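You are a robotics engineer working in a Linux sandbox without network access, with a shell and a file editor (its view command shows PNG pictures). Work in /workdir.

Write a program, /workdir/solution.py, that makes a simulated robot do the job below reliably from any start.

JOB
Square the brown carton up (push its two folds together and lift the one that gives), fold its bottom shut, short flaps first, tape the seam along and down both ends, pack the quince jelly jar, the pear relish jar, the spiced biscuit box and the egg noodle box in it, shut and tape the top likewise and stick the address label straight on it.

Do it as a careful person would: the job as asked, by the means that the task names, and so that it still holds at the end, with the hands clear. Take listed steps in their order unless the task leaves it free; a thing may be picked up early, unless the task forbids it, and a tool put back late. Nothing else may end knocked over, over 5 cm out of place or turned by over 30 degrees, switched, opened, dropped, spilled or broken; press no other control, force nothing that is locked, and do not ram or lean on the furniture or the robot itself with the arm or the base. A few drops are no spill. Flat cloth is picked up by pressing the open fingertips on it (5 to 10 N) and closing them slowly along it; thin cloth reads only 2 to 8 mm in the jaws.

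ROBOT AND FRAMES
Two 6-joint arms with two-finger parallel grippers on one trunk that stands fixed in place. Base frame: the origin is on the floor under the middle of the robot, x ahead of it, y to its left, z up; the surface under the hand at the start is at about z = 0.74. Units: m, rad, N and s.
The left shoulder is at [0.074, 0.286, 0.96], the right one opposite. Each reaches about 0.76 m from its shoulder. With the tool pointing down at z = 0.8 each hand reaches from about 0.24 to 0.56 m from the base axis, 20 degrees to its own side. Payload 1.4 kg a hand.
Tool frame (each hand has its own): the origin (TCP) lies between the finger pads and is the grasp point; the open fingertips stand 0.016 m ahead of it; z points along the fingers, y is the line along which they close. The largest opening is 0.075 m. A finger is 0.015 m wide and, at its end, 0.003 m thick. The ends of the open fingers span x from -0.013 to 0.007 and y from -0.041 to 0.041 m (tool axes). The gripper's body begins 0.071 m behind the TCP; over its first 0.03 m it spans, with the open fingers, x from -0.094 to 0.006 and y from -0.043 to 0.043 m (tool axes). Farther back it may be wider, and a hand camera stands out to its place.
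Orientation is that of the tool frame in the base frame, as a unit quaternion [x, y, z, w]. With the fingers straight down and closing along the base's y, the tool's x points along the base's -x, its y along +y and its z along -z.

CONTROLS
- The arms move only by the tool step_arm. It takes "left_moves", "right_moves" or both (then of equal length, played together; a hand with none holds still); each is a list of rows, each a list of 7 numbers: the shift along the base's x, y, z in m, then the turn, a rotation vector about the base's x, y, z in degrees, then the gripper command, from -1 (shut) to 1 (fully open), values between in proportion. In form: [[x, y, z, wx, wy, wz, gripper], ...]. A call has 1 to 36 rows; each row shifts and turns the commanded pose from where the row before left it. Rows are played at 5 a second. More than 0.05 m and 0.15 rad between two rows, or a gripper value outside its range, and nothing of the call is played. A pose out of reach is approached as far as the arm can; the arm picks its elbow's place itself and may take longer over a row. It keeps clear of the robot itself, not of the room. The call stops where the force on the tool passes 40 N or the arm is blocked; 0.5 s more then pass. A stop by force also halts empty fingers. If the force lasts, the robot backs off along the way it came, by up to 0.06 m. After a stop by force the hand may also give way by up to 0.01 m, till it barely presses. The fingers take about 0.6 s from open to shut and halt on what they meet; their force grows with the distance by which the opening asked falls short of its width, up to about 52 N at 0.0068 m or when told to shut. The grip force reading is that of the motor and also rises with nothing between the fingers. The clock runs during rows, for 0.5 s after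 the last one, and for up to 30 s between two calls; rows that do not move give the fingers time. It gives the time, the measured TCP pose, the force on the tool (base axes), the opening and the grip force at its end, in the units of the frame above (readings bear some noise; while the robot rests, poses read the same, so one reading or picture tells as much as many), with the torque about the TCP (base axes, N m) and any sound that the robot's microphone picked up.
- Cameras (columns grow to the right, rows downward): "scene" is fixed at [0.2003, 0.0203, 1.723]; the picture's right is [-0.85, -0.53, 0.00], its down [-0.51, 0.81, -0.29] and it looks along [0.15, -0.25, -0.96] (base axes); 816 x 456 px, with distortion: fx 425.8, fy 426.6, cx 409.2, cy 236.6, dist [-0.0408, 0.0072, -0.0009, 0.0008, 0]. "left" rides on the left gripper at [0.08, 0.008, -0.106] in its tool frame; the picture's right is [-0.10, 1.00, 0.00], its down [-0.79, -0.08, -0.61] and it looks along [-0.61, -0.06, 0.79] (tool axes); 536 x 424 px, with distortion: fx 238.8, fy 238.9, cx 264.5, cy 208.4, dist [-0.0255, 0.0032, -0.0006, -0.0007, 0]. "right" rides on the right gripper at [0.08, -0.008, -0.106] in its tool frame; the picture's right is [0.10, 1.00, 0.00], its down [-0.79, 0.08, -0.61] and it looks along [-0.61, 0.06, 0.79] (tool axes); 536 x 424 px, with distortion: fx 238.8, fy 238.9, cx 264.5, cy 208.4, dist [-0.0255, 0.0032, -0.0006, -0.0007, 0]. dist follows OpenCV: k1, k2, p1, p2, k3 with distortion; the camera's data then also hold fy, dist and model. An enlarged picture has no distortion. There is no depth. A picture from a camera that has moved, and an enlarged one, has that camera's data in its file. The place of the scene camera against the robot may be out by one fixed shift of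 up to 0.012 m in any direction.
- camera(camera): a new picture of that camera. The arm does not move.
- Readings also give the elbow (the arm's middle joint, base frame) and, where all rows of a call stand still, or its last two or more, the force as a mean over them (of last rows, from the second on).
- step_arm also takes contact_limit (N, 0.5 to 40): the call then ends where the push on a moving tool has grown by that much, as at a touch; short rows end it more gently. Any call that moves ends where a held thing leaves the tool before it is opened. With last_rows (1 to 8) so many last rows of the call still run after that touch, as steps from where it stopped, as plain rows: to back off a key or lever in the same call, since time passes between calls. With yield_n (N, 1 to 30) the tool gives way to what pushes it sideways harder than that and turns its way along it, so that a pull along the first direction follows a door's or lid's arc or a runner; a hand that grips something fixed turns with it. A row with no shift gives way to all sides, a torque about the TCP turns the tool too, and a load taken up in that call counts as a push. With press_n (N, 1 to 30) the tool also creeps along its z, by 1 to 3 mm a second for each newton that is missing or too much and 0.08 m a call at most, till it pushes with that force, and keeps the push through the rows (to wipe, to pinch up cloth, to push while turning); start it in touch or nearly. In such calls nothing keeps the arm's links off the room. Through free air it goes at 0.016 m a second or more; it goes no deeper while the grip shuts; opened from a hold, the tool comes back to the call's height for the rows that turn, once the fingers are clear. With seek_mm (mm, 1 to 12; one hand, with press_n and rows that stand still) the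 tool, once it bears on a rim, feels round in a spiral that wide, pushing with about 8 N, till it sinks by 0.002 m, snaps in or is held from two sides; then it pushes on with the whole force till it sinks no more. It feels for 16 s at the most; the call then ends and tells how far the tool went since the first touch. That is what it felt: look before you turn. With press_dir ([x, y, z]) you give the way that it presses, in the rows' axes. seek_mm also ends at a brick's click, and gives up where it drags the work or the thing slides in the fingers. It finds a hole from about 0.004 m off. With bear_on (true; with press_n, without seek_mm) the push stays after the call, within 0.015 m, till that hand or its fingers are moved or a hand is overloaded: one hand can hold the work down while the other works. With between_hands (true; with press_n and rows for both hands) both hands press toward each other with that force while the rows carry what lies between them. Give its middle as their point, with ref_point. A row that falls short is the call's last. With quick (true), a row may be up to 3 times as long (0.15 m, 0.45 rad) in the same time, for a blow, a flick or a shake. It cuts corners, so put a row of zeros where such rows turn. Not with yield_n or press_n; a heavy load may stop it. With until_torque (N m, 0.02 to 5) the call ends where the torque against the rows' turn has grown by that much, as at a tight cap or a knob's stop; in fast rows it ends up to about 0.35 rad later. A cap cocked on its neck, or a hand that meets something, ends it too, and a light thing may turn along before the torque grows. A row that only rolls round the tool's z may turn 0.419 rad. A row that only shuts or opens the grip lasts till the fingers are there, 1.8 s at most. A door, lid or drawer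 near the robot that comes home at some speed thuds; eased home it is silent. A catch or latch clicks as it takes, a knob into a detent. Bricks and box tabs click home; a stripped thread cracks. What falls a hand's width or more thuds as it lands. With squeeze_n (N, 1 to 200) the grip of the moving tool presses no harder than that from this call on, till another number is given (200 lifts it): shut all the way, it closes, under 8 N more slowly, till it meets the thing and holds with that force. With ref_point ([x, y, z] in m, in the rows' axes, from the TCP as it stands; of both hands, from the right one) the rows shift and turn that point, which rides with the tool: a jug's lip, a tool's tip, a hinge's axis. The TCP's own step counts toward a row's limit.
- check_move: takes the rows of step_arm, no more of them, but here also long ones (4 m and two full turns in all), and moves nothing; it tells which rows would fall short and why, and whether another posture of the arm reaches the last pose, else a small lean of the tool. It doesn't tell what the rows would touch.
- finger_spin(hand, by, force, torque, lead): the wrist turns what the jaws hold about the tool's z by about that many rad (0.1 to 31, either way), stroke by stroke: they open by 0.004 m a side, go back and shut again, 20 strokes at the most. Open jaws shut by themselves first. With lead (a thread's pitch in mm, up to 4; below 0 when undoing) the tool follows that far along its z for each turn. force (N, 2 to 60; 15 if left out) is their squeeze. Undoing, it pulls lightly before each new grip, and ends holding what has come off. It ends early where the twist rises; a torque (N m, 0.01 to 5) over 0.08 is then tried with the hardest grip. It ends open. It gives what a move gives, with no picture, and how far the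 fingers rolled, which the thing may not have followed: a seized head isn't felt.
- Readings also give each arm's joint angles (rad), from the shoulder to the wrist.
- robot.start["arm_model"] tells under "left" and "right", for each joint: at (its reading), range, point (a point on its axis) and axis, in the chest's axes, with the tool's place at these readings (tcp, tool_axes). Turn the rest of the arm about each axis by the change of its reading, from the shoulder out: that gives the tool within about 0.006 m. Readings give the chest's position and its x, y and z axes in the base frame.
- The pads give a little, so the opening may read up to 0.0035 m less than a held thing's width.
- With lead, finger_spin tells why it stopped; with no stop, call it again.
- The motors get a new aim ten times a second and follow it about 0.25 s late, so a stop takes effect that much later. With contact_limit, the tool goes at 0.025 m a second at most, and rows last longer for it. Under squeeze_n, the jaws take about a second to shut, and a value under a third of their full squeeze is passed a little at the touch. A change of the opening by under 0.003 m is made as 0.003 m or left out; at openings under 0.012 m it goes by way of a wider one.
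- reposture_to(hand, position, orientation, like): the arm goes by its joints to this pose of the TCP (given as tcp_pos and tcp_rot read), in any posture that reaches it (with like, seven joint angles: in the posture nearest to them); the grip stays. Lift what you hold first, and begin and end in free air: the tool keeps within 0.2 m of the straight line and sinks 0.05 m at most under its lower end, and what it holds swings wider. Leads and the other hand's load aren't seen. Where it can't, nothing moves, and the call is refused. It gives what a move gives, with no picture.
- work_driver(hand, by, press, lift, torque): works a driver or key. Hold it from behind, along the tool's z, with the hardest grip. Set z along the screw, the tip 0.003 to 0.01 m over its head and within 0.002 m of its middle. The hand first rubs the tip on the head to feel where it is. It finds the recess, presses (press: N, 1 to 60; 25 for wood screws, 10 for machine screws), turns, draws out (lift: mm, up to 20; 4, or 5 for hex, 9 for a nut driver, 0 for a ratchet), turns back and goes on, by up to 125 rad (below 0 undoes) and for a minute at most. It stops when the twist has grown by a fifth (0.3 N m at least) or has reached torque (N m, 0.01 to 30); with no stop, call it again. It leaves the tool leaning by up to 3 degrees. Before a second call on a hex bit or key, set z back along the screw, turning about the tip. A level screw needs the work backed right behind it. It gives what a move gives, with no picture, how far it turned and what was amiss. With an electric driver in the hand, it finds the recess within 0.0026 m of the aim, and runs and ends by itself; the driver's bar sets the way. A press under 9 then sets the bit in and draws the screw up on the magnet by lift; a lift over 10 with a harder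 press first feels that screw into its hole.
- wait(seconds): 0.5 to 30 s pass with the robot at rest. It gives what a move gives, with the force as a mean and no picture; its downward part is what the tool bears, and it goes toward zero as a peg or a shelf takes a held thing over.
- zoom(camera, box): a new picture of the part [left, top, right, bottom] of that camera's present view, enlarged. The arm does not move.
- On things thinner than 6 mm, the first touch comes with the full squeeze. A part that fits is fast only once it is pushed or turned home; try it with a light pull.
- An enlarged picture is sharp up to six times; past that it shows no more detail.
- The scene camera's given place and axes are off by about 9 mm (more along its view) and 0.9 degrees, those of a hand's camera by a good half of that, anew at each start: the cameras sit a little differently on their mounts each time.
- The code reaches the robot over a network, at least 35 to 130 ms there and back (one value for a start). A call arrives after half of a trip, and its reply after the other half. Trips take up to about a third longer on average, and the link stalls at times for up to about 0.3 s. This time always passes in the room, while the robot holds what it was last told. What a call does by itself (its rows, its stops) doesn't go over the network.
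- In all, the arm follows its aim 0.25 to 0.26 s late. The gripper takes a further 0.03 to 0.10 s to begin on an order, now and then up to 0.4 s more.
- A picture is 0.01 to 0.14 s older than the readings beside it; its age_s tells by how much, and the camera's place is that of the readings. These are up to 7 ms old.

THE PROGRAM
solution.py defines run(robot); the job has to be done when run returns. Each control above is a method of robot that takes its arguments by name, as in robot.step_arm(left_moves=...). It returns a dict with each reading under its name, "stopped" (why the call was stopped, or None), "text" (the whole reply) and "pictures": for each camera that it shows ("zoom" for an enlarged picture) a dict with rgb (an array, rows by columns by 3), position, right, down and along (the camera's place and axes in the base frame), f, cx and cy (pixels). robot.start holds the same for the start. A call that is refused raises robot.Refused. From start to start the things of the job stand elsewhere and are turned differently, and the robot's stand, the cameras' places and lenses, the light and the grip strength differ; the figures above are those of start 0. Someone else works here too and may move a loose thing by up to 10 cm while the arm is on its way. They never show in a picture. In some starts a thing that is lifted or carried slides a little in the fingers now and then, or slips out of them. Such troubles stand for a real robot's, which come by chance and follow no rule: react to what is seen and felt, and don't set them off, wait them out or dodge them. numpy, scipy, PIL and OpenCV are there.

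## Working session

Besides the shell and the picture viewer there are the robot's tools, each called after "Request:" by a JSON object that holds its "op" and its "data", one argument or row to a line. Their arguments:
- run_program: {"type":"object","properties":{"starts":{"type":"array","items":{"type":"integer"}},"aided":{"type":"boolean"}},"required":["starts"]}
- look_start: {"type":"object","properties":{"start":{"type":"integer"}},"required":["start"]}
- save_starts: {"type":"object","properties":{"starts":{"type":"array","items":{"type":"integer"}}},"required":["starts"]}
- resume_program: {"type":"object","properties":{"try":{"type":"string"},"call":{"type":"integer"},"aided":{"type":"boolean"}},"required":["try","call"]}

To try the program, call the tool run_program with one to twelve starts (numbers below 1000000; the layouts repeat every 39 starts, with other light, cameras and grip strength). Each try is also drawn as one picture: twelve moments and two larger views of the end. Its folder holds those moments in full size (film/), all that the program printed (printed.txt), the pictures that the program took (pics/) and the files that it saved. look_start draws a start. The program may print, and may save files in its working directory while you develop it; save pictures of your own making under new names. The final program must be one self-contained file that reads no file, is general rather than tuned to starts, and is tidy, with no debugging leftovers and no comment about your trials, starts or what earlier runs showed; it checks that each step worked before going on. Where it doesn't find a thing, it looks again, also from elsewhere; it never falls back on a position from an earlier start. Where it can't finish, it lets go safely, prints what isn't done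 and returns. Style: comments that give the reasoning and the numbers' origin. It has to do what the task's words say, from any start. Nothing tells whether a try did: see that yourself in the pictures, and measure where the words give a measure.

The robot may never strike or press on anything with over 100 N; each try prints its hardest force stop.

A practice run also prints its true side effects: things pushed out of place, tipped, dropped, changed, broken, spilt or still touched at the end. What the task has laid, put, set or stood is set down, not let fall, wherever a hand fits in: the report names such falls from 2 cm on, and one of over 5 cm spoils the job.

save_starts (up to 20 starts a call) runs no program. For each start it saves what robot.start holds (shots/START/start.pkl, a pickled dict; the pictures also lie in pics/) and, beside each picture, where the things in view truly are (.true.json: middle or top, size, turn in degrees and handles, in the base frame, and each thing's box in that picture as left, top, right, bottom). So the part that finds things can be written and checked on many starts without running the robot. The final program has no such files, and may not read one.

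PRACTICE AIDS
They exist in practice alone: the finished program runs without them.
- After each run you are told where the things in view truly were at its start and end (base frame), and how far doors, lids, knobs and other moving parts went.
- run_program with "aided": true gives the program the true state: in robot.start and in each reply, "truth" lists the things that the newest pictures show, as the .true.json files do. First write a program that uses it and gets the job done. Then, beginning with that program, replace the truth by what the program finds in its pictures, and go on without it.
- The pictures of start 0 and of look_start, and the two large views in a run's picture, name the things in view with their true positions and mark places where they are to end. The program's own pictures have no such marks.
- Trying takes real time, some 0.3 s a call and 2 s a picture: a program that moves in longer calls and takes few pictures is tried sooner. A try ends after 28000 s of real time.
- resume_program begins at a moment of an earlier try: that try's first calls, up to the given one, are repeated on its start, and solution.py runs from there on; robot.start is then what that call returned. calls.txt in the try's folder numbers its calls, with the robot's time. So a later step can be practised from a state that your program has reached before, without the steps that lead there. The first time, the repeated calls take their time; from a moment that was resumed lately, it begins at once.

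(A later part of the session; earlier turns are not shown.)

```bash
cd /workdir; cat src/k_pack.py src/l_label.py; sleep 120; cat /tmp/dry_all.txt
```

```text
# ---------------------------------------------------------------- packing
# The hand fits between the flaps only with its jaws closing along the carton's length, near the
# middle, and with the fingers' straight edges toward a long wall. So the goods go in two rows of
# two, each against a long wall, and the carton stands endwise to the right arm, whose wrist can
# then face either wall.

class Slot:
    """How a good is packed: its size along the carton and across it, its place (x, and the side
    of y), the turns of the hand that grip it so, and how far from its middle it is held."""

    def __init__(self, size, x, side, yaws, squeeze, toward=0.0):
        self.width, self.squeeze = size[0], squeeze
        self.frame = Pose((x, side * (WIDE - size[1] / 2 - 0.004), 0.006 - DEEP), rot(Z, -90 * side))
        # Any lower, and the hand's camera would meet a flap. The lean centres the hand's body between the flaps.
        hold = Pose((-toward, 0, 0.058), lean(0, 6))
        self.grips = [Pose(R=rot(Z, yaw)) @ hold for yaw in yaws]
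        self.tool = self.frame @ hold


# Light boxes are spoilt by a hard grip.
SLOTS = [Slot((0.048, 0.075), -0.037, 1, (0, 180), 10, 0.012), Slot((0.06, 0.048), -0.033, -1, (90, 270), 10),
         *(Slot((0.05, 0.055), 0.038, side, range(0, 360, 20), 20) for side in (1, -1))]


def pack_place(shop):
    work = work_place(shop).p
    place = vec(max(0.39, shop.front(work[1]) + 0.095), max(work[1] - 0.06, min(work[1], -0.25)), TABLE)
    return level(*place[:2], bearing(shop.right, place) + 180, TABLE)


def reach_stations(pose, width):
    return [(pose, min(WIDEST, width + 0.026)), (pose @ Pose(-0.055 * Z), WIDEST), (pose + 0.06 * Z, width)]


def packable(shop, good, slot, pose):
    """The score and the grip with which the right hand can take a good from a pose, pointing straight down."""
    return shop.rank(shop.right, [(grip, reach_stations(pose @ grip, slot.width)) for grip in slot.grips], shop.all(good), False)


def free_places(shop, good, slot):
    """Poses on the table or the parts board, clear of all else, from which a good can be packed."""
    spots = np.array([[x, y, BOARD + 0.03, 0.0] for x in np.arange(0.24, 0.5, 0.01) for y in np.arange(-0.2, 0.14, 0.01)])
    on_board = shop.board.shapes[0].beyond(shop.board.pose.inv() @ spots[:, :3])[:, :2].max(1)
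    margins = [0.44 - np.linalg.norm(spots[:, :2] - (0.06, -0.3), axis=1), 0.56 - np.linalg.norm(spots[:, :2] - (0.06, 0.3), axis=1),
               3 * (np.abs(on_board + 0.005) - 0.03), spots[:, 0] - shop.front(0) - 0.04]
    margins += [shape.gaps(spots) - 0.055 for shape in shop.room(good, shop.board, shop.gun_board)]
    margins += [shape.gaps(spots) - 0.09 for shape in shop.carton.shapes]
    best = np.min(margins, 0).argmax()
    places = [level(*spots[best, :2], good.place[2] + turned, BOARD if on_board[best] < 0 else TABLE) for turned in range(-90, 91, 30)]
    scores = [packable(shop, good, slot, place)[0] for place in places]
    log('spot', spots[best, :2], np.min(margins, 0)[best].round(3), np.round(scores, 1))
    return [place for place, score in zip(places, scores) if score >= min(0.8, max(scores) - 0.1)]


def relay(shop, good, slot):
    """Bring a good nearer with a leaning hand, as the right one has to point straight down to pack it."""
    places, size, plans = free_places(shop, good, slot), 2 * good.parts[0].half, []
    height = max(shape.corners()[:, 2].max() for shape in good.parts)
    for twist, arm in itertools.product((0, 12, -12, 24, -24) if good.period else (0,), shop.rig.arms):
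        options, pose = [], good.pose @ Pose(R=rot(Z, twist))
        for yaw in range(0, 360, 90 if good.period else 15):
            width = size[0] if yaw % 180 else size[1]
            for tilt in (0, 15, 30, 40, 50, -15, -30) if width < 0.065 - 0.0005 * abs(twist) else ():
                grip = Pose((0, 0, height - 0.014), lean(yaw, tilt))
                options += [((arm, grip, width, twist, place), reach_stations(pose @ grip, width) + reach_stations(place @ grip, width))
                            for place in places]
        score, key = shop.rank(arm, options, shop.all(good), False)
        plans.append((min(score, 0.8) - 0.02 * len(plans), key))
    score, key = max(plans, key=lambda plan: plan[0])
    SCORES.append(('relay', score)); log('relay', good.name, round(score, 2), key and (key[0].name, key[1].R[:, 2].round(2), key[3]))
    if key is None:
        raise Trouble(f"{good.name} is out of reach")
    arm, grip, width, twist, place = key
    shop.park(shop.other(arm))
    if pick_up(shop, arm, good, grip, width, slot.squeeze, 0.06, twist):
        set_down(shop, arm, place)
    shop.park(shop.left)


def put_in(shop, slot, grip):
    """Lower the held good into the carton clear of the flaps, take it to its wall, and set it down there."""
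    rig, right = shop.rig, shop.right

    def hand(height, off_wall=0.0, tilt=0.0):
        rim = shop.carton.pose
        pose = rim @ slot.tool @ Pose(-slid * X) + height * Z + off_wall * (rim.R @ slot.frame.R[:, 0])
        return pose.turned(rot(rim.R[:, 1], tilt), pose.p - 0.03 * Z)

    def sinks(pose):
        """One that stops short has come down on a neighbour."""
        rig.move(right, pose, step=0.008)
        return right.pose.p[2] < pose.p[2] + 0.016

    slid = 0.0
    # High up, the wrist cannot point straight down.
    tilt = shop.choose(right, [(tilt, [(hand(0.18, 0.018, tilt), 0)]) for tilt in (0, 8, 16)])
    shop.go(right, hand(0.18, 0.018, tilt))
    check_load(right)
    shop.see_held(right)
    slid = np.clip((right.hold.p - grip.inv().p)[0] / 2, -0.005, 0.005)
    shop.see_carton(near=2, far=2)
    rig.move(right, hand(0.18, 0.018, tilt), step=0.015)
    for nudge in (0, 0.004, 0.008):
        outward = nudge * shop.carton.pose.R @ unit(np.sign(slot.frame.p) * (1, 1, 0))
        rig.move(right, hand(0.1, 0.012), hand(0.078) + outward, step=0.012)
        rig.settle(right)
        if sinks(hand(0.035) + outward) and sinks(hand(0) + outward):
            break
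        shop.note("short")
        rig.move(right, hand(0.085), step=0.012)
        shop.see_carton(near=2, far=2)
    else:
        raise Trouble(f"{right.load.name} does not go into the carton")
    shop.note("in")
    check_load(right)
    right.carry(None)
    rig.move(right, right.target - 0.002 * Z, rows=3)
    right.grip = right.width
    rig.move(right, right.target, grip=right.width + 0.009, rows=5)
    shop.note("left")
    rig.move(right, hand(0.07), hand(0.135, 0.004), step=0.015)


def pack_next(shop):
    """Pack the good that is easiest to take; its place is then free for those out of reach."""
    right, waiting = shop.right, [(good, slot) for good, slot in zip(shop.goods, SLOTS) if good.pose]
    for _ in range(6 if waiting else 0):
        score, grip, good, slot = max(((*packable(shop, good, slot, good.pose), good, slot) for good, slot in waiting), key=lambda o: o[0])
        log('direct', good.name, round(score, 2))
        if score < 0.4:
            relay(shop, *min(waiting, key=lambda each: norm(each[0].pose.p[:2] - (0.06, -0.3))))
        elif pick_up(shop, right, good, grip, slot.width, slot.squeeze, 0.06):
            put_in(shop, slot, grip)
            return
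    if waiting:
        raise Trouble("the goods are not all packed")


def find_goods(shop):
    for good in shop.goods:
        if good.pose:
            shop.find(good, shop.left)
    shop.park(shop.left)


# ---------------------------------------------------------------- the label
# It bends only across its middle, where it droops by some 20 degrees. It comes off its backing,
# and off a finger, with a light pull, and sticks where it is pressed.

class LabelPinch:
    """A pinch on the overhang, in the frame of the label's middle as it lies. The hand is turned
    by so much from the label's length and slopes down by so much, as then does the half it holds."""

    def __init__(self, turned, slope, sign):
        self.ahead, sideways = rot(Z, turned) @ X, abs(sin(turned))
        tip = vec(0.016 - LABEL[0] / 2 - 0.005 * sideways, -0.02 * sin(turned), 0)
        self.meeting = at_point(tip, axes(self.ahead * cos(slope) - Z * sin(slope), y=sign * Z), TIP)
        self.rise = (0.041 + 0.017 * sideways) * sin(slope) * Z  # keeps that half's lowest edge on the level
        self.shut = self.meeting + self.rise
        spin = math.radians(slope) * cross(Z, self.ahead)
        halves = (Pose(-LABEL[0] / 4 * X).turned(turn(spin), tip) + self.rise,
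                  Pose(LABEL[0] / 4 * X).turned(turn(spin * X), tip) + sideways * self.rise)
        self.halves = [Box(pose, LABEL * (0.5, 1, 1), "white") for pose in halves]


def on_feeder(shop):
    return shop.feeder.pose @ Pose(FEEDER[1].pose.p)


def on_seam(carton, end):
    """The label's frame where it lies straight along the seam; end is 0 or 180 degrees."""
    return carton.pose @ Pose(SHEET / 2 * Z, rot(Z, end))


def plan_label(shop):
    """The hand, its pinch, the label's end on the seam, and the turn of the carton that they need, if any.

    If it can be, the pinch is from straight ahead and nearly level, and the carton stays as it is."""
    fed, boxes, plans = on_feeder(shop), shop.room(shop.feeder) + shop.feeder.shapes[:1], []
    for beyond, aside, slope, arm in itertools.product((0, 45, 90, -30, 135), (0, 30, 60, 90), (12, 20, 30), shop.rig.arms):
        carton = shop.carton.but(pose=work_place(shop) @ Pose(R=rot(Z, -beyond))).resting() if beyond else shop.carton
        for turned, sign, end in itertools.product({aside, -aside}, (1, -1), (0, 180)):
            pinch, place = LabelPinch(turned, slope, sign), on_seam(carton, end)
            score, _ = shop.rank(arm, [(pinch, [(fed @ pinch.meeting, 0.024), (fed @ (pinch.meeting - 0.03 * pinch.ahead), 0.024),
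                                                (fed @ pinch.shut + 0.09 * Z, 0), (place @ pinch.shut, 0, *carton.shapes),
                                                (place @ (pinch.shut - 0.04 * pinch.ahead), 0.01), (place @ pinch.shut + 0.06 * Z, 0)])], boxes, False)
            if score > 0:
                presser = shop.other(arm)
                score = min(score, shop.rank(presser, dab_options(place), mate=[shop.mate(presser, place @ pinch.shut)])[0])
                plans.append((score, (arm, pinch, end, beyond)))
        if plans and max(score for score, _ in plans) > 0.5:
            break
    if not plans:
        raise Trouble("the label is out of reach")
    score, key = max(plans, key=lambda plan: plan[0])
    SCORES.append(('label', score)); log('label', round(score, 2), key[0].name, aside, slope, key[2:])
    return key


def white_at(shop, point, arm):
    """Whether a camera that looks down on a point, if need be the free arm's, shows white round it."""
    spots = point + 0.008 * np.array([(i, j, 0) for i in range(-4, 5) for j in range(-4, 5)])
    for views in shop.viewpoints(point, [arm]):
        for view in views:
            shown = spots[visible(view, spots)]
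            if len(shown) > 15 and unit(view.pose.p - point)[2] > 0.4:
                if painted(colours_at(view, view.project(shown)[None]), "white").mean() > 0.3:
                    return True
    return False


def label_on(place, parts):
    label = Thing("the label", parts, (("white",), 0.002, LABEL[:2]), floor=place.p[2], period=360)
    label.pose = place
    return label


def dab_options(place):
    """A hand's poses for pressing the label down with both fingertips; wiping would drag the carton along."""
    options = []
    for R in (lean(heading(place.R[:, 0]) + turned, tilt, roll) for turned in (0, 90, 180, 270) for tilt in (5, 20, 35, 50) for roll in (0, 180)):
        across = cross(R[:, 1], Z)
        reach = np.abs(across @ place.R) @ (LABEL * (0.25, 0.5, 0)) - 0.01
        dabs = [at_point(place @ (half * LABEL[0] / 4 * X) + share * reach * across, R, foremost(R, -Z))
                for half in (1, -1) for share in (0, 1, -1)]
        options.append((dabs, [(dabs[0] + 0.07 * Z, 0.04), *((pose, 0.04) for pose in dabs[:3])]))
    return options


OVER = 0.045 * Z + 0.01 * X  # drawn a little backward as it comes down, the drooping half spreads out and does not stub


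def take_label(shop):
    """Pinch the label off its feeder, and hold it over the seam."""
    rig = shop.rig
    if not shop.label_plan or not shop.label_plan[0].load:
        shop.see_carton()
        shop.find(shop.feeder)
        arm, pinch, end, beyond = plan_label(shop)
        shop.label_plan = arm, pinch, end
        if beyond:
            turn_to_work(shop, beyond)
        shop.park(shop.other(arm))
        for _ in range(4):
            shop.go(arm, on_feeder(shop) @ (pinch.meeting - 0.03 * pinch.ahead + 0.015 * Z), grip=0.024)
            if shop.find(shop.feeder):
                break
        fed = on_feeder(shop)
        rig.move(arm, fed @ (pinch.meeting - 0.028 * pinch.ahead), step=0.012)
        rig.settle(arm)
        rig.move(arm, fed @ pinch.meeting, step=0.008)
        rig.settle(arm)
        rig.move(arm, arm.target, grip=0.008, rows=4)
        rig.move(arm, fed @ pinch.shut, grip=0, rows=5, squeeze_n=25)
        shop.note("label", fed.p)
        rig.move(arm, fed @ (pinch.shut - 0.02 * pinch.ahead + 0.09 * Z), step=0.01)
        arm.carry(Thing("the label", [block((*LABEL[:2], 0.03), None, z=-0.04)], None), pinch.shut.inv())
        arm.source, arm.girth = None, arm.width
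    arm, pinch, end = shop.label_plan
    place = on_seam(shop.carton, end)
    shop.go(arm, place @ (pinch.shut + OVER + 0.015 * Z))
    shop.note("over")
    arm.held = arm.held[:0]
    if not white_at(shop, place @ (0.05 * Z), shop.other(arm)) and white_at(shop, on_feeder(shop).p, shop.other(arm)):
        arm.carry(None)
        raise Trouble("the label has stayed on its feeder")


def lay_label(shop):
    """One hand lays the label along the seam, and holds on till the other presses its free half down."""
    rig, (holder, pinch, end) = shop.rig, shop.label_plan
    if not holder.load:
        return
    presser, place = shop.other(holder), on_seam(shop.carton, end)
    shop.go(holder, place @ (pinch.shut + OVER + 0.015 * Z))
    dabs = shop.choose(presser, dab_options(place), mate=[shop.mate(presser, place @ pinch.shut)])
    shop.go(presser, dabs[0] + 0.07 * Z, grip=0.04)
    shop.see_carton()
    aim = place = on_seam(shop.carton, end)
    for _ in range(4):
        rig.move(holder, aim @ (pinch.shut + OVER), aim @ pinch.shut, step=0.01)
        rig.settle(holder, within=0.002)
        label = label_on(place, pinch.halves)
        shop.find(label)
        off = place.inv() @ label.pose
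        if norm(off.p) < 0.008 and abs(heading(off.R[:, 0])) < 2:
            break
        aim = place @ label.pose.inv() @ aim
    dab = shop.choose(presser, dab_options(label.pose))[0]
    rig.move(presser, dab + 0.015 * Z, dab, step=0.012)
    rig.move(presser, dab, force=-3 * Z, rows=2)
    holder.carry(None)
    rig.play({holder: holder.line(holder.target - 0.2 * pinch.rise, rows=4), presser: [presser.goal]},
             {presser: (TIP, -9 * Z)}, {holder: 0.008})
    shop.note("tacked")
    rig.move(holder, holder.target - 0.04 * aim.R @ pinch.ahead, step=0.006)
    shop.park(holder)
    rig.move(presser, presser.target + 0.015 * Z, rows=3)
    rig.move(presser, presser.target + 0.055 * Z, step=0.015)


def press_label(shop):
    """Dab the label down all over, and see that it lies straight."""
    rig, (holder, _, end) = shop.rig, shop.label_plan
    presser = shop.other(holder)

    def seen():
        shop.see_carton()
        label = label_on(on_seam(shop.carton, end), [block(LABEL, "white")])
        shop.find(label, presser)
        return label.pose

    dabs = shop.choose(presser, dab_options(seen()))
    shop.go(presser, dabs[1] + 0.04 * Z, grip=0.04)
    for pose in dabs[1:] + dabs[:1]:
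        rig.move(presser, pose + 0.025 * Z, pose, step=0.012)
        rig.move(presser, pose, force=-9 * Z, rows=3)
        rig.move(presser, pose + 0.015 * Z, rows=3)
    rig.move(presser, presser.target + 0.065 * Z, step=0.015)
    askew = wrap(heading(seen().R[:, 0]) - heading(shop.carton.pose.R[:, 0]), 180)
    shop.note("stuck")
    if abs(askew) > 5:
        raise Trouble("the label is stuck on askew")
ok 39 of 39 time 1182
<pin_lower_flap:1593 push_folds:1632> median 1.08 worst 0.2(11) 1.04(1) 1.04(15) 1.05(12) 1.06(0)
<take_flap:1701 take_short:1770> median 0.68 worst 0.09(0) 0.09(1) 0.09(2) 0.09(3) 0.09(4)
<press_shorts:1880 fold_shut:1939> median 0.58 worst 0.39(11) 0.58(0) 0.58(0) 0.58(1) 0.58(1)
<take_flap:1701 fold_long:1914> median 1.0 worst 0.47(6) 0.47(11) 0.64(4) 0.66(0) 0.66(3)
<choose_both:2266 lay_over:2372> median 1.32 worst 0.73(11) 1.15(0) 1.15(3) 1.32(1) 1.32(4)
label median 1.08 worst 0.59(20) 0.73(36) 0.76(23) 0.77(31) 0.78(1)
relay median 0.8 worst 0.51(25) 0.68(6) 0.8(1) 0.8(1) 0.8(1)
<take_flap:1707 take_short:1776> median 0.68 worst -0.34(31) 0.09(16) 0.09(17) 0.09(18) 0.09(19)
<take_flap:1707 square_up:1817> median 1.15 worst 0.6(16) 0.86(24) 0.91(23) 1.04(38) 1.07(22)
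<press_shorts:1886 fold_shut:1945> median 0.58 worst 0.58(16) 0.58(16) 0.58(17) 0.58(17) 0.58(18)
<take_flap:1707 fold_long:1920> median 1.0 worst 0.64(21) 0.64(35) 0.66(18) 0.66(23) 0.66(26)
<choose_both:2272 swivel:2300> median 1.19 worst 0.83(23) 0.87(16) 1.03(16) 1.03(22) 1.03(22)
```

Request:
{"op": "run_program", "data": {
  "starts": [50,106,109,81,82,85,88,91,94,98,114,116],
  "aided": true
}}

```text
start 50: the program ran to its end; ended at 962 s after 557 calls; force stops 0; side effects: none; picture: runs/056_start50/film.png
truly, at the start (base frame, m): brown carton middle [0.353, -0.291, 0.742], turned -66.0 degrees; quince jelly jar middle [0.517, -0.029, 0.782], turned 101.0 degrees; brown carton inside top [0.312, -0.309, 0.811], turned -66.0 degrees; pear relish jar middle [0.499, 0.065, 0.782], turned 101.0 degrees; spiced biscuit box middle [0.435, -0.05, 0.776], turned 101.0 degrees; egg noodle box middle [0.413, 0.058, 0.781], turned 101.0 degrees; address label middle [0.307, -0.021, 0.823], turned 101.0 degrees; brown carton left wall middle [0.342, -0.266, 0.748], turned to 2.0 degrees (shut 90.0, open 0.0); brown carton left bottom flap middle [0.267, -0.299, 0.748], turned to 0.0 degrees (shut 90.0, open 0.0); brown carton front bottom flap middle [0.275, -0.326, 0.742], turned to 0.0 degrees (shut 90.0, open 0.0); brown carton left top flap middle [0.416, -0.233, 0.748], turned to 0.0 degrees (shut 90.0, open 0.0); brown carton front top flap middle [0.431, -0.257, 0.742], turned to 0.0 degrees (shut 90.0, open 0.0); brown carton back wall middle [0.407, -0.415, 0.75], turned to 178.0 degrees (shut 90.0, open 0.0); brown carton back bottom flap middle [0.329, -0.449, 0.75], turned to 0.0 degrees (shut 90.0, open 0.0); label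 feeder middle [0.281, -0.026, 0.785], turned 101.0 degrees; brown carton back top flap middle [0.485, -0.381, 0.75], turned to 0.0 degrees (shut 90.0, open 0.0)
truly, at the end (base frame, m): brown carton middle [0.454, -0.171, 0.742], turned -82.0 degrees; quince jelly jar middle [0.511, 0.007, 0.782], turned 104.0 degrees; brown carton inside top [0.41, -0.178, 0.811], turned -82.0 degrees; pear relish jar middle [0.488, 0.1, 0.782], turned 103.0 degrees; spiced biscuit box middle [0.429, -0.017, 0.776], turned 104.0 degrees; egg noodle box middle [0.403, 0.09, 0.781], turned 104.0 degrees; address label middle [0.3, 0.005, 0.823], turned 104.0 degrees; blue tape gun middle [0.378, -0.659, 0.777], turned 18.0 degrees; parts board middle [0.379, -0.659, 0.744], turned -72.0 degrees; brown carton right bottom flap middle [0.396, -0.344, 0.745], turned to 0.8 degrees (shut 90.0, open 0.0); brown carton back bottom flap middle [0.389, -0.317, 0.751], turned to -0.5 degrees (shut 90.0, open 0.0)
truly, parts that move: brown carton left wall turns from 90 (shut) to 0 (open) degrees: 2 at the start, 2 to 6.5 on the way, 2 at the end; brown carton left bottom flap turns from 90 (shut) to 0 (open) degrees: 0 at the start, -1.3 to 0 on the way, -0.4 at the end; brown carton front bottom flap turns from 90 (shut) to 0 (open) degrees: 0 at the start, -0.2 to 1.5 on the way, 0.8 at the end; brown carton left top flap turns from 90 (shut) to 0 (open) degrees: 0 at the start, -1.3 to 0 on the way, -0.3 at the end; brown carton front top flap turns from 90 (shut) to 0 (open) degrees: 0 at the start, 0 to 1.3 on the way, 0.5 at the end; brown carton back wall turns from 90 (shut) to 0 (open) degrees: 178 at the start, 173.5 to 178 on the way, 178 at the end; brown carton back bottom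 flap turns from 90 (shut) to 0 (open) degrees: 0 at the start, -0.7 to 2.3 on the way, -0.5 at the end; brown carton back top flap turns from 90 (shut) to 0 (open) degrees: 0 at the start, -1.3 to 0 on the way, -1.2 at the end
open_carton: the flat carton does not open
open_carton: a pose was out of reach
open_carton: a pose was out of reach
open_carton: a pose was out of reach
open_carton: a pose was out of reach
open_carton: a pose was out of reach
Not done: square the carton up; fold its bottom shut; tape its bottom; turn it over; pack the goods; fold its top shut; tape its top; put the tape gun back; stick the label on; take the hands away
call 557 t=962

start 106: the program ran to its end; ended at 1948 s after 1241 calls; force stops 0; side effects: none; picture: runs/056_start106/film.png
truly, at the start (base frame, m): brown carton middle [0.475, -0.171, 0.742], turned -115.0 degrees; quince jelly jar middle [0.365, 0.138, 0.782], turned -95.0 degrees; brown carton inside top [0.434, -0.153, 0.811], turned -115.0 degrees; pear relish jar middle [0.358, 0.042, 0.782], turned -95.0 degrees; spiced biscuit box middle [0.45, 0.135, 0.776], turned -95.0 degrees; egg noodle box middle [0.442, 0.025, 0.781], turned -95.0 degrees; address label middle [0.566, 0.073, 0.823], turned -95.0 degrees; brown carton front bottom flap middle [0.398, -0.136, 0.742], turned to 0.0 degrees (shut 90.0, open 0.0); brown carton left bottom flap middle [0.413, -0.112, 0.748], turned to 0.0 degrees (shut 90.0, open 0.0); brown carton back bottom flap middle [0.342, -0.259, 0.75], turned to 0.0 degrees (shut 90.0, open 0.0); brown carton right bottom flap middle [0.334, -0.285, 0.744], turned to -0.0 degrees (shut 90.0, open 0.0); brown carton left wall middle [0.487, -0.146, 0.748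], turned to 2.0 degrees (shut 90.0, open 0.0); parts board middle [0.491, 0.079, 0.744], turned -95.0 degrees; brown carton back wall middle [0.419, -0.294, 0.75], turned to 178.0 degrees (shut 90.0, open 0.0); brown carton right wall middle [0.407, -0.319, 0.744], turned to 2.0 degrees (shut 90.0, open 0.0); brown carton left top flap middle [0.56, -0.18, 0.748], turned to 0.0 degrees (shut 90.0, open 0.0)
truly, at the end (base frame, m): brown carton middle [0.491, -0.161, 0.792], turned -88.0 degrees; pear relish jar middle [0.383, -0.13, 0.781], turned -74.0 degrees; address label middle [0.424, -0.172, 0.845], turned -178.0 degrees; brown carton right top flap middle [0.423, -0.23, 0.839], turned to 89.7 degrees (shut 90.0, open 0.0); brown carton right wall middle [0.426, -0.264, 0.792], turned to 87.1 degrees (shut 90.0, open 0.0); blue tape gun middle [0.473, -0.552, 0.777], turned -10.0 degrees; parts board middle [0.477, -0.551, 0.744], turned -101.0 degrees; brown carton back top flap middle [0.387, -0.172, 0.843], turned to 90.0 degrees (shut 90.0, open 0.0); brown carton back wall middle [0.353, -0.174, 0.792], turned to 92.9 degrees (shut 90.0, open 0.0)
truly, parts that move: brown carton front bottom flap turns from 90 (shut) to 0 (open) degrees: 0 at the start, -1.9 to 90.3 on the way, 90 at the end; brown carton left bottom flap turns from 90 (shut) to 0 (open) degrees: 0 at the start, 0 to 97 on the way, 89.6 at the end; brown carton back bottom flap turns from 90 (shut) to 0 (open) degrees: 0 at the start, -5.3 to 90 on the way, 90 at the end; brown carton right bottom flap turns from 90 (shut) to 0 (open) degrees: -0 at the start, -4.9 to 95.8 on the way, 89.7 at the end; brown carton left wall turns from 90 (shut) to 0 (open) degrees: 2 at the start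, 2 to 133.2 on the way, 87.1 at the end; brown carton back wall turns from 90 (shut) to 0 (open) degrees: 178 at the start, 46.8 to 178 on the way, 92.9 at the end; brown carton right wall turns from 90 (shut) to 0 (open) degrees: 2 at the start, 2 to 133.2 on the way, 87.1 at the end; brown carton left top flap turns from 90 (shut) to 0 (open) degrees: 0 at the start, -3 to 95.8 on the way, 89.7 at the end
The job is done.
call 1241 t=1948

start 109: the program ran to its end; ended at 1807 s after 1167 calls; force stops 0; side effects: none; picture: runs/056_start109/film.png
truly, at the start (base frame, m): quince jelly jar middle [0.36, 0.264, 0.782], turned -96.0 degrees; brown carton inside top [0.419, -0.026, 0.811], turned -122.0 degrees; pear relish jar middle [0.35, 0.169, 0.782], turned -96.0 degrees; spiced biscuit box middle [0.445, 0.259, 0.776], turned -96.0 degrees; egg noodle box middle [0.434, 0.15, 0.781], turned -96.0 degrees; address label middle [0.559, 0.196, 0.823], turned -96.0 degrees; brown carton back bottom flap middle [0.313, -0.119, 0.75], turned to 0.0 degrees (shut 90.0, open 0.0); brown carton right bottom flap middle [0.301, -0.144, 0.744], turned to -0.0 degrees (shut 90.0, open 0.0); brown carton front bottom flap middle [0.385, -0.005, 0.742], turned to 0.0 degrees (shut 90.0, open 0.0); brown carton left bottom flap middle [0.403, 0.016, 0.748], turned to 0.0 degrees (shut 90.0, open 0.0); brown carton back wall middle [0.385, -0.164, 0.75], turned to 178.0 degrees (shut 90.0, open 0.0); parts board middle [0.485, 0.203, 0.744], turned -96.0 degrees; brown carton right wall middle [0.37, -0.188, 0.744], turned to 2.0 degrees (shut 90.0, open 0.0); brown carton left wall middle [0.471, -0.027, 0.748], turned to 2.0 degrees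 (shut 90.0, open 0.0); label feeder middle [0.585, 0.193, 0.785], turned -96.0 degrees; brown carton back top flap middle [0.457, -0.21, 0.75], turned to 0.0 degrees (shut 90.0, open 0.0)
truly, at the end (base frame, m): brown carton middle [0.487, -0.122, 0.792], turned -92.0 degrees; pear relish jar middle [0.382, -0.082, 0.781], turned 174.0 degrees; address label middle [0.421, -0.122, 0.845], turned 178.0 degrees; blue tape gun middle [0.452, -0.422, 0.777], turned 6.0 degrees; parts board middle [0.471, -0.423, 0.744], turned -85.0 degrees; brown carton right top flap middle [0.415, -0.183, 0.839], turned to 89.8 degrees (shut 90.0, open 0.0); brown carton right wall middle [0.414, -0.218, 0.792], turned to 89.0 degrees (shut 90.0, open 0.0)
truly, parts that move: brown carton back bottom flap turns from 90 (shut) to 0 (open) degrees: 0 at the start, -0.7 to 90.1 on the way, 90 at the end; brown carton right bottom flap turns from 90 (shut) to 0 (open) degrees: -0 at the start, -4.1 to 93.4 on the way, 89.6 at the end; brown carton front bottom flap turns from 90 (shut) to 0 (open) degrees: 0 at the start, -1.3 to 90.3 on the way, 90 at the end; brown carton left bottom flap turns from 90 (shut) to 0 (open) degrees: 0 at the start, 0 to 94.7 on the way, 89.6 at the end; brown carton back wall turns from 90 (shut) to 0 (open) degrees: 178 at the start, 45 to 178 on the way, 91 at the end; brown carton right wall turns from 90 (shut) to 0 (open) degrees: 2 at the start, 2 to 135 on the way, 89 at the end; brown carton left wall turns from 90 (shut) to 0 (open) degrees: 2 at the start, 2 to 135 on the way, 89 at the end; brown carton back top flap turns from 90 (shut) to 0 (open) degrees: 0 at the start, -0.5 to 90.3 on the way, 90.1 at the end
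tape_end: stopped in row 6 (right hand): the held thing left the tool; the commanded pose is now the measured one
The job is done.
call 1167 t=1807

start 81: the program ran to its end; ended at 1680 s after 1099 calls; force stops 0; side effects: none; picture: runs/056_start81/film.png
truly, at the start (base frame, m): brown carton middle [0.422, -0.212, 0.742], turned -82.0 degrees; quince jelly jar middle [0.306, 0.101, 0.782], turned -90.0 degrees; brown carton inside top [0.377, -0.218, 0.811], turned -82.0 degrees; pear relish jar middle [0.306, 0.005, 0.782], turned -90.0 degrees; spiced biscuit box middle [0.391, 0.105, 0.776], turned -90.0 degrees; egg noodle box middle [0.391, -0.005, 0.781], turned -90.0 degrees; address label middle [0.511, 0.052, 0.823], turned -90.0 degrees; brown carton left bottom flap middle [0.337, -0.196, 0.748], turned to 0.0 degrees (shut 90.0, open 0.0); brown carton front bottom flap middle [0.337, -0.224, 0.742], turned to 0.0 degrees (shut 90.0, open 0.0); brown carton left wall middle [0.418, -0.185, 0.748], turned to 2.0 degrees (shut 90.0, open 0.0); brown carton back bottom flap middle [0.355, -0.357, 0.75], turned to 0.0 degrees (shut 90.0, open 0.0); brown carton back wall middle [0.44, -0.346, 0.75], turned to 178.0 degrees (shut 90.0, open 0.0); brown carton left top flap middle [0.498, -0.174, 0.748], turned to 0.0 degrees (shut 90.0, open 0.0); brown carton front top flap middle [0.506, -0.201, 0.742], turned to 0.0 degrees (shut 90.0, open 0.0); brown carton back top flap middle [0.524, -0.335, 0.75], turned to 0.0 degrees (shut 90.0, open 0.0); parts board middle [0.436, 0.053, 0.744], turned -90.0 degrees
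truly, at the end (base frame, m): brown carton middle [0.488, -0.202, 0.792], turned -87.0 degrees; quince jelly jar middle [0.454, -0.168, 0.781], turned -46.0 degrees; address label middle [0.414, -0.209, 0.845], turned -177.0 degrees; blue tape gun middle [0.428, -0.545, 0.777], turned -9.0 degrees; brown carton right top flap middle [0.421, -0.27, 0.839], turned to 89.9 degrees (shut 90.0, open 0.0); parts board middle [0.433, -0.553, 0.744], turned -97.0 degrees; brown carton right wall middle [0.424, -0.305, 0.792], turned to 88.1 degrees (shut 90.0, open 0.0); brown carton back top flap middle [0.384, -0.212, 0.843], turned to 90.2 degrees (shut 90.0, open 0.0); brown carton back wall middle [0.35, -0.214, 0.792], turned to 91.9 degrees (shut 90.0, open 0.0); brown carton front top flap middle [0.454, -0.204, 0.843], turned to 90.2 degrees (shut 90.0, open 0.0)
truly, parts that move: brown carton left bottom flap turns from 90 (shut) to 0 (open) degrees: 0 at the start, 0 to 95.2 on the way, 89.6 at the end; brown carton front bottom flap turns from 90 (shut) to 0 (open) degrees: 0 at the start, -0.9 to 90.3 on the way, 90 at the end; brown carton left wall turns from 90 (shut) to 0 (open) degrees: 2 at the start, 2 to 135 on the way, 88.1 at the end; brown carton back bottom flap turns from 90 (shut) to 0 (open) degrees: 0 at the start, -1.7 to 90.4 on the way, 90 at the end; brown carton back wall turns from 90 (shut) to 0 (open) degrees: 178 at the start, 45 to 178 on the way, 91.9 at the end; brown carton left top flap turns from 90 (shut) to 0 (open) degrees: 0 at the start, -1.2 to 92.1 on the way, 89.9 at the end; brown carton front top flap turns from 90 (shut) to 0 (open) degrees: 0 at the start, -0.5 to 90.3 on the way, 90.2 at the end; brown carton back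 top flap turns from 90 (shut) to 0 (open) degrees: 0 at the start, -1.3 to 90.4 on the way, 90.2 at the end
lay_over: the carton has not gone over
pack_next: stopped in row 6 (right hand): the held thing left the tool; the commanded pose is now the measured one
The job is done.
call 1099 t=1680

start 82: the program ran to its end; ended at 1809 s after 1227 calls; force stops 0; side effects: none; picture: runs/056_start82/film.png
truly, at the start (base frame, m): brown carton middle [0.445, -0.074, 0.742], turned -108.0 degrees; quince jelly jar middle [0.299, 0.244, 0.782], turned -91.0 degrees; brown carton inside top [0.402, -0.06, 0.811], turned -108.0 degrees; pear relish jar middle [0.297, 0.148, 0.782], turned -91.0 degrees; spiced biscuit box middle [0.384, 0.246, 0.776], turned -91.0 degrees; egg noodle box middle [0.382, 0.136, 0.781], turned -91.0 degrees; address label middle [0.503, 0.192, 0.823], turned -91.0 degrees; parts board middle [0.428, 0.194, 0.744], turned -91.0 degrees; brown carton front bottom flap middle [0.364, -0.047, 0.742], turned to 0.0 degrees (shut 90.0, open 0.0); brown carton left bottom flap middle [0.376, -0.022, 0.748], turned to 0.0 degrees (shut 90.0, open 0.0); brown carton back bottom flap middle [0.321, -0.175, 0.75], turned to 0.0 degrees (shut 90.0, open 0.0); label feeder middle [0.529, 0.192, 0.785], turned -91.0 degrees; brown carton left wall middle [0.453, -0.048, 0.748], turned to 2.0 degrees (shut 90.0, open 0.0); brown carton back wall middle [0.402, -0.202, 0.75], turned to 178.0 degrees (shut 90.0, open 0.0); brown carton left top flap middle [0.53, -0.073, 0.748], turned to 0.0 degrees (shut 90.0, open 0.0); brown carton front top flap middle [0.525, -0.101, 0.742], turned to 0.0 degrees (shut 90.0, open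 0.0)
truly, at the end (base frame, m): brown carton middle [0.495, -0.131, 0.792], turned -87.0 degrees; pear relish jar middle [0.387, -0.096, 0.781], turned 111.0 degrees; address label middle [0.425, -0.144, 0.845], turned -176.0 degrees; blue tape gun middle [0.424, -0.416, 0.777], turned -5.0 degrees; parts board middle [0.43, -0.417, 0.744], turned -92.0 degrees; brown carton right top flap middle [0.429, -0.197, 0.839], turned to 89.7 degrees (shut 90.0, open 0.0); brown carton right wall middle [0.431, -0.231, 0.792], turned to 89.8 degrees (shut 90.0, open 0.0); brown carton back top flap middle [0.391, -0.137, 0.843], turned to 90.0 degrees (shut 90.0, open 0.0)
truly, parts that move: brown carton front bottom flap turns from 90 (shut) to 0 (open) degrees: 0 at the start, -2.3 to 90.3 on the way, 90 at the end; brown carton left bottom flap turns from 90 (shut) to 0 (open) degrees: 0 at the start, 0 to 94.5 on the way, 89.6 at the end; brown carton back bottom flap turns from 90 (shut) to 0 (open) degrees: 0 at the start, -1.1 to 90.2 on the way, 90 at the end; brown carton left wall turns from 90 (shut) to 0 (open) degrees: 2 at the start, 2 to 135 on the way, 89.8 at the end; brown carton back wall turns from 90 (shut) to 0 (open) degrees: 178 at the start, 45 to 178 on the way, 90.2 at the end; brown carton left top flap turns from 90 (shut) to 0 (open) degrees: 0 at the start, -2.6 to 91.7 on the way, 89.6 at the end; brown carton front top flap turns from 90 (shut) to 0 (open) degrees: 0 at the start, -1.5 to 90.3 on the way, 89.9 at the end; brown carton back top flap turns from 90 (shut) to 0 (open) degrees: 0 at the start, -0.5 to 90 on the way, 90 at the end
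tape_end: the tape has not stuck to the end wall
take_label: the label feeder is not to be seen
The job is done.
call 1227 t=1809

start 85: the program ran to its end; ended at 1828 s after 1208 calls; force stops 0; side effects: none; picture: runs/056_start85/film.png
truly, at the start (base frame, m): brown carton middle [0.419, -0.125, 0.742], turned -85.0 degrees; quince jelly jar middle [0.312, 0.181, 0.782], turned -88.0 degrees; brown carton inside top [0.375, -0.129, 0.811], turned -85.0 degrees; pear relish jar middle [0.315, 0.085, 0.782], turned -88.0 degrees; spiced biscuit box middle [0.396, 0.188, 0.776], turned -88.0 degrees; egg noodle box middle [0.4, 0.078, 0.781], turned -88.0 degrees; address label middle [0.518, 0.14, 0.823], turned -88.0 degrees; brown carton left bottom flap middle [0.336, -0.105, 0.748], turned to 0.0 degrees (shut 90.0, open 0.0); brown carton front bottom flap middle [0.335, -0.133, 0.742], turned to 0.0 degrees (shut 90.0, open 0.0); brown carton left wall middle [0.417, -0.098, 0.748], turned to 2.0 degrees (shut 90.0, open 0.0); parts board middle [0.443, 0.137, 0.744], turned -88.0 degrees; brown carton back bottom flap middle [0.348, -0.268, 0.75], turned to 0.0 degrees (shut 90.0, open 0.0); brown carton left top flap middle [0.498, -0.09, 0.748], turned to 0.0 degrees (shut 90.0, open 0.0); brown carton back wall middle [0.432, -0.259, 0.75], turned to 178.0 degrees (shut 90.0, open 0.0); brown carton front top flap middle [0.504, -0.117, 0.742], turned to 0.0 degrees (shut 90.0, open 0.0); brown carton right bottom flap middle [0.354, -0.295, 0.744], turned to -0.0 degrees (shut 90.0, open 0.0)
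truly, at the end (base frame, m): brown carton middle [0.496, -0.17, 0.792], turned -91.0 degrees; blue tape gun middle [0.436, -0.506, 0.777], turned 3.0 degrees; parts board middle [0.439, -0.506, 0.744], turned -89.0 degrees; brown carton right top flap middle [0.425, -0.234, 0.839], turned to 89.9 degrees (shut 90.0, open 0.0); brown carton right wall middle [0.425, -0.268, 0.792], turned to 88.0 degrees (shut 90.0, open 0.0); brown carton back top flap middle [0.391, -0.173, 0.843], turned to 90.3 degrees (shut 90.0, open 0.0); brown carton back wall middle [0.357, -0.173, 0.792], turned to 92.0 degrees (shut 90.0, open 0.0)
truly, parts that move: brown carton left bottom flap turns from 90 (shut) to 0 (open) degrees: 0 at the start, 0 to 96.8 on the way, 89.6 at the end; brown carton front bottom flap turns from 90 (shut) to 0 (open) degrees: 0 at the start, -2.6 to 90.3 on the way, 90 at the end; brown carton left wall turns from 90 (shut) to 0 (open) degrees: 2 at the start, 2 to 135 on the way, 88 at the end; brown carton back bottom flap turns from 90 (shut) to 0 (open) degrees: 0 at the start, -4.5 to 90.3 on the way, 90 at the end; brown carton left top flap turns from 90 (shut) to 0 (open) degrees: 0 at the start, -1.7 to 96 on the way, 89.9 at the end; brown carton back wall turns from 90 (shut) to 0 (open) degrees: 178 at the start, 45 to 178 on the way, 92 at the end; brown carton front top flap turns from 90 (shut) to 0 (open) degrees: 0 at the start, -0.1 to 90.3 on the way, 90.3 at the end; brown carton right bottom flap turns from 90 (shut) to 0 (open) degrees: -0 at the start, -5.6 to 95.4 on the way, 89.7 at the end
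pack_next: stopped in row 6 (right hand): the held thing left the tool; the commanded pose is now the measured one
tape_end: stopped in row 3 (left hand): the held thing left the tool; the commanded pose is now the measured one
take_label: the label feeder is not to be seen
take_label: the label feeder is not to be seen
take_label: the label feeder is not to be seen
take_label: the label feeder is not to be seen
take_label: the label feeder is not to be seen
take_label: the label feeder is not to be seen
Not done: stick the label on; take the hands away
call 1208 t=1828

start 88: the program ran to its end; ended at 2021 s after 1286 calls; force stops 0; side effects: none; picture: runs/056_start88/film.png
truly, at the start (base frame, m): brown carton middle [0.47, -0.051, 0.742], turned -87.0 degrees; quince jelly jar middle [0.367, 0.218, 0.782], turned -89.0 degrees; brown carton inside top [0.426, -0.053, 0.811], turned -87.0 degrees; pear relish jar middle [0.368, 0.122, 0.782], turned -89.0 degrees; spiced biscuit box middle [0.452, 0.223, 0.776], turned -89.0 degrees; egg noodle box middle [0.453, 0.113, 0.781], turned -89.0 degrees; address label middle [0.573, 0.172, 0.823], turned -89.0 degrees; brown carton front bottom flap middle [0.385, -0.055, 0.742], turned to 0.0 degrees (shut 90.0, open 0.0); brown carton left bottom flap middle [0.388, -0.027, 0.748], turned to 0.0 degrees (shut 90.0, open 0.0); brown carton back bottom flap middle [0.392, -0.19, 0.75], turned to 0.0 degrees (shut 90.0, open 0.0); brown carton left wall middle [0.469, -0.023, 0.748], turned to 2.0 degrees (shut 90.0, open 0.0); brown carton back wall middle [0.477, -0.186, 0.75], turned to 178.0 degrees (shut 90.0, open 0.0); parts board middle [0.498, 0.172, 0.744], turned -89.0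 degrees; brown carton left top flap middle [0.55, -0.019, 0.748], turned to 0.0 degrees (shut 90.0, open 0.0); brown carton front top flap middle [0.555, -0.047, 0.742], turned to 0.0 degrees (shut 90.0, open 0.0); brown carton back top flap middle [0.562, -0.181, 0.75], turned to 0.0 degrees (shut 90.0, open 0.0)
truly, at the end (base frame, m): brown carton middle [0.485, -0.156, 0.792], turned -90.0 degrees; quince jelly jar middle [0.455, -0.115, 0.781], turned 47.0 degrees; address label middle [0.417, -0.16, 0.845], turned -179.0 degrees; brown carton right top flap middle [0.416, -0.219, 0.839], turned to 89.8 degrees (shut 90.0, open 0.0); brown carton right wall middle [0.416, -0.253, 0.792], turned to 89.4 degrees (shut 90.0, open 0.0); blue tape gun middle [0.476, -0.373, 0.777], turned 2.0 degrees; parts board middle [0.481, -0.375, 0.744], turned -87.0 degrees; brown carton back top flap middle [0.381, -0.157, 0.843], turned to 90.2 degrees (shut 90.0, open 0.0); brown carton back wall middle [0.346, -0.157, 0.792], turned to 90.6 degrees (shut 90.0, open 0.0)
truly, parts that move: brown carton front bottom flap turns from 90 (shut) to 0 (open) degrees: 0 at the start, -1.3 to 90.3 on the way, 90 at the end; brown carton left bottom flap turns from 90 (shut) to 0 (open) degrees: 0 at the start, 0 to 94 on the way, 89.6 at the end; brown carton back bottom flap turns from 90 (shut) to 0 (open) degrees: 0 at the start, -1.1 to 90.2 on the way, 90 at the end; brown carton left wall turns from 90 (shut) to 0 (open) degrees: 2 at the start, 2 to 135 on the way, 89.4 at the end; brown carton back wall turns from 90 (shut) to 0 (open) degrees: 178 at the start, 45 to 178 on the way, 90.6 at the end; brown carton left top flap turns from 90 (shut) to 0 (open) degrees: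 0 at the start, -2.3 to 92 on the way, 89.8 at the end; brown carton front top flap turns from 90 (shut) to 0 (open) degrees: 0 at the start, -0.4 to 90.3 on the way, 90.2 at the end; brown carton back top flap turns from 90 (shut) to 0 (open) degrees: 0 at the start, -0.7 to 90.3 on the way, 90.2 at the end
tape_end: the tape has not stuck to the end wall
tape_end: the tape has not stuck to the end wall
The job is done.
call 1286 t=2021

start 91: the program ran to its end; ended at 1844 s after 1170 calls; force stops 0; side effects: none; picture: runs/056_start91/film.png
truly, at the start (base frame, m): quince jelly jar middle [0.352, 0.172, 0.782], turned -86.0 degrees; brown carton inside top [0.467, -0.097, 0.811], turned -105.0 degrees; pear relish jar middle [0.358, 0.077, 0.782], turned -86.0 degrees; spiced biscuit box middle [0.436, 0.182, 0.776], turned -86.0 degrees; egg noodle box middle [0.443, 0.072, 0.781], turned -86.0 degrees; address label middle [0.559, 0.137, 0.823], turned -86.0 degrees; brown carton front bottom flap middle [0.428, -0.087, 0.742], turned to 0.0 degrees (shut 90.0, open 0.0); parts board middle [0.484, 0.133, 0.744], turned -86.0 degrees; brown carton left bottom flap middle [0.439, -0.061, 0.748], turned to 0.0 degrees (shut 90.0, open 0.0); brown carton back bottom flap middle [0.394, -0.217, 0.75], turned to 0.0 degrees (shut 90.0, open 0.0); label feeder middle [0.585, 0.139, 0.785], turned -86.0 degrees; brown carton left wall middle [0.518, -0.082, 0.748], turned to 2.0 degrees (shut 90.0, open 0.0); brown carton back wall middle [0.476, -0.239, 0.75], turned to 178.0 degrees (shut 90.0, open 0.0); brown carton left top flap middle [0.596, -0.103, 0.748], turned to 0.0 degrees (shut 90.0, open 0.0); brown carton front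 top flap middle [0.593, -0.13, 0.742], turned to 0.0 degrees (shut 90.0, open 0.0); brown carton back top flap middle [0.558, -0.261, 0.75], turned to 0.0 degrees (shut 90.0, open 0.0)
truly, at the end (base frame, m): brown carton middle [0.502, -0.163, 0.792], turned -84.0 degrees; pear relish jar middle [0.391, -0.134, 0.781], turned -82.0 degrees; address label middle [0.432, -0.18, 0.845], turned -174.0 degrees; blue tape gun middle [0.472, -0.471, 0.777], turned 8.0 degrees; brown carton right top flap middle [0.439, -0.234, 0.839], turned to 89.7 degrees (shut 90.0, open 0.0); parts board middle [0.476, -0.473, 0.744], turned -82.0 degrees; brown carton right wall middle [0.443, -0.268, 0.792], turned to 88.5 degrees (shut 90.0, open 0.0); brown carton back top flap middle [0.399, -0.177, 0.843], turned to 90.0 degrees (shut 90.0, open 0.0); brown carton back wall middle [0.365, -0.18, 0.792], turned to 91.5 degrees (shut 90.0, open 0.0)
truly, parts that move: brown carton front bottom flap turns from 90 (shut) to 0 (open) degrees: 0 at the start, -2.3 to 90.3 on the way, 90 at the end; brown carton left bottom flap turns from 90 (shut) to 0 (open) degrees: 0 at the start, 0 to 95.4 on the way, 89.6 at the end; brown carton back bottom flap turns from 90 (shut) to 0 (open) degrees: 0 at the start, -2.9 to 90.3 on the way, 90 at the end; brown carton left wall turns from 90 (shut) to 0 (open) degrees: 2 at the start, 2 to 135 on the way, 88.5 at the end; brown carton back wall turns from 90 (shut) to 0 (open) degrees: 178 at the start, 45 to 178 on the way, 91.5 at the end; brown carton left top flap turns from 90 (shut) to 0 (open) degrees: 0 at the start, -2.8 to 93.4 on the way, 89.7 at the end; brown carton front top flap turns from 90 (shut) to 0 (open) degrees: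 0 at the start, -0.4 to 90.3 on the way, 90 at the end; brown carton back top flap turns from 90 (shut) to 0 (open) degrees: 0 at the start, -0.2 to 90.1 on the way, 90 at the end
The job is done.
call 1170 t=1844

start 94: the program ran to its end; ended at 1356 s after 868 calls; force stops 0; side effects: parcel jelly was dropped, not set down; quince jelly jar was let fall 11 cm into its place; picture: runs/056_start94/film.png
truly, at the start (base frame, m): brown carton middle [0.532, -0.255, 0.742], turned -81.0 degrees; quince jelly jar middle [0.396, 0.017, 0.782], turned -90.0 degrees; brown carton inside top [0.488, -0.262, 0.811], turned -81.0 degrees; pear relish jar middle [0.396, -0.079, 0.782], turned -90.0 degrees; spiced biscuit box middle [0.481, 0.021, 0.776], turned -90.0 degrees; egg noodle box middle [0.481, -0.089, 0.781], turned -90.0 degrees; address label middle [0.601, -0.031, 0.823], turned -90.0 degrees; brown carton left bottom flap middle [0.448, -0.24, 0.748], turned to 0.0 degrees (shut 90.0, open 0.0); brown carton front bottom flap middle [0.448, -0.268, 0.742], turned to 0.0 degrees (shut 90.0, open 0.0); brown carton back bottom flap middle [0.468, -0.401, 0.75], turned to 0.0 degrees (shut 90.0, open 0.0); brown carton left wall middle [0.528, -0.228, 0.748], turned to 2.0 degrees (shut 90.0, open 0.0); brown carton back wall middle [0.552, -0.389, 0.75], turned to 178.0 degrees (shut 90.0, open 0.0); brown carton left top flap middle [0.608, -0.216, 0.748], turned to 0.0 degrees (shut 90.0, open 0.0); brown carton front top flap middle [0.616, -0.242, 0.742], turned to 0.0 degrees (shut 90.0, open 0.0); parts board middle [0.526, -0.031, 0.744], turned -90.0 degrees; brown carton back top flap middle [0.636, -0.376, 0.75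], turned to 0.0 degrees (shut 90.0, open 0.0)
truly, at the end (base frame, m): brown carton middle [0.41, -0.214, 0.792], turned 1.0 degrees; quince jelly jar middle [0.414, -0.002, 0.773], turned 166.0 degrees; pear relish jar middle [0.374, -0.319, 0.781], turned -117.0 degrees; spiced biscuit box middle [0.481, 0.023, 0.776], turned -90.0 degrees; egg noodle box middle [0.443, -0.246, 0.78], turned -178.0 degrees; address label middle [0.601, -0.029, 0.823], turned -90.0 degrees; brown carton left top flap middle [0.316, -0.285, 0.874], turned to -1.4 degrees (shut 90.0, open 0.0); brown carton back top flap middle [0.418, -0.352, 0.877], turned to 0.4 degrees (shut 90.0, open 0.0); brown carton left wall middle [0.317, -0.285, 0.792], turned to 87.4 degrees (shut 90.0, open 0.0); brown carton back wall middle [0.418, -0.353, 0.792], turned to 92.6 degrees (shut 90.0, open 0.0); blue tape gun middle [0.439, -0.593, 0.777], turned 37.0 degrees; brown carton front top flap middle [0.41, -0.215, 0.878], turned to 0.8 degrees (shut 90.0, open 0.0); brown carton left bottom flap middle [0.351, -0.283, 0.745], turned to 89.6 degrees (shut 90.0, open 0.0); brown carton back bottom flap middle [0.417, -0.318, 0.742], turned to 90.0 degrees (shut 90.0, open 0.0); brown carton right top flap middle [0.511, -0.282, 0.874], turned to -0.0 degrees (shut 90.0, open 0.0); brown carton front bottom flap middle [0.41, -0.249, 0.742], turned to 90.0 degrees (shut 90.0, open 0.0)
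truly, parts that move: brown carton left bottom flap turns from 90 (shut) to 0 (open) degrees: 0 at the start, 0 to 96.4 on the way, 89.6 at the end; brown carton front bottom flap turns from 90 (shut) to 0 (open) degrees: 0 at the start, -2.3 to 90.3 on the way, 90 at the end; brown carton back bottom flap turns from 90 (shut) to 0 (open) degrees: 0 at the start, -4.7 to 90.3 on the way, 90 at the end; brown carton left wall turns from 90 (shut) to 0 (open) degrees: 2 at the start, 2 to 135 on the way, 87.4 at the end; brown carton back wall turns from 90 (shut) to 0 (open) degrees: 178 at the start, 45 to 178 on the way, 92.6 at the end; brown carton left top flap turns from 90 (shut) to 0 (open) degrees: 0 at the start, -1.4 to 1.2 on the way, -1.4 at the end; brown carton front top flap turns from 90 (shut) to 0 (open) degrees: 0 at the start, -0.9 to 1.8 on the way, 0.8 at the end; brown carton back top flap turns from 90 (shut) to 0 (open) degrees: 0 at the start, -0.1 to 10.8 on the way, 0.4 at the end
fold_shut: the short flaps are not flat
tape_seam: no tape came off along the seam
pack_next: stopped in row 11 (right hand): the held thing left the tool; the commanded pose is now the measured one
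pack_next: a jar is not to be seen
pack_next: a jar is not to be seen
pack_next: a jar is not to be seen
pack_next: a jar is not to be seen
pack_next: a jar is not to be seen
pack_next: a jar is not to be seen
Not done: pack the goods; fold its top shut; tape its top; put the tape gun back; stick the label on; take the hands away
call 868 t=1356

start 98: the program ran to its end; ended at 1943 s after 1268 calls; force stops 0; side effects: none; picture: runs/056_start98/film.png
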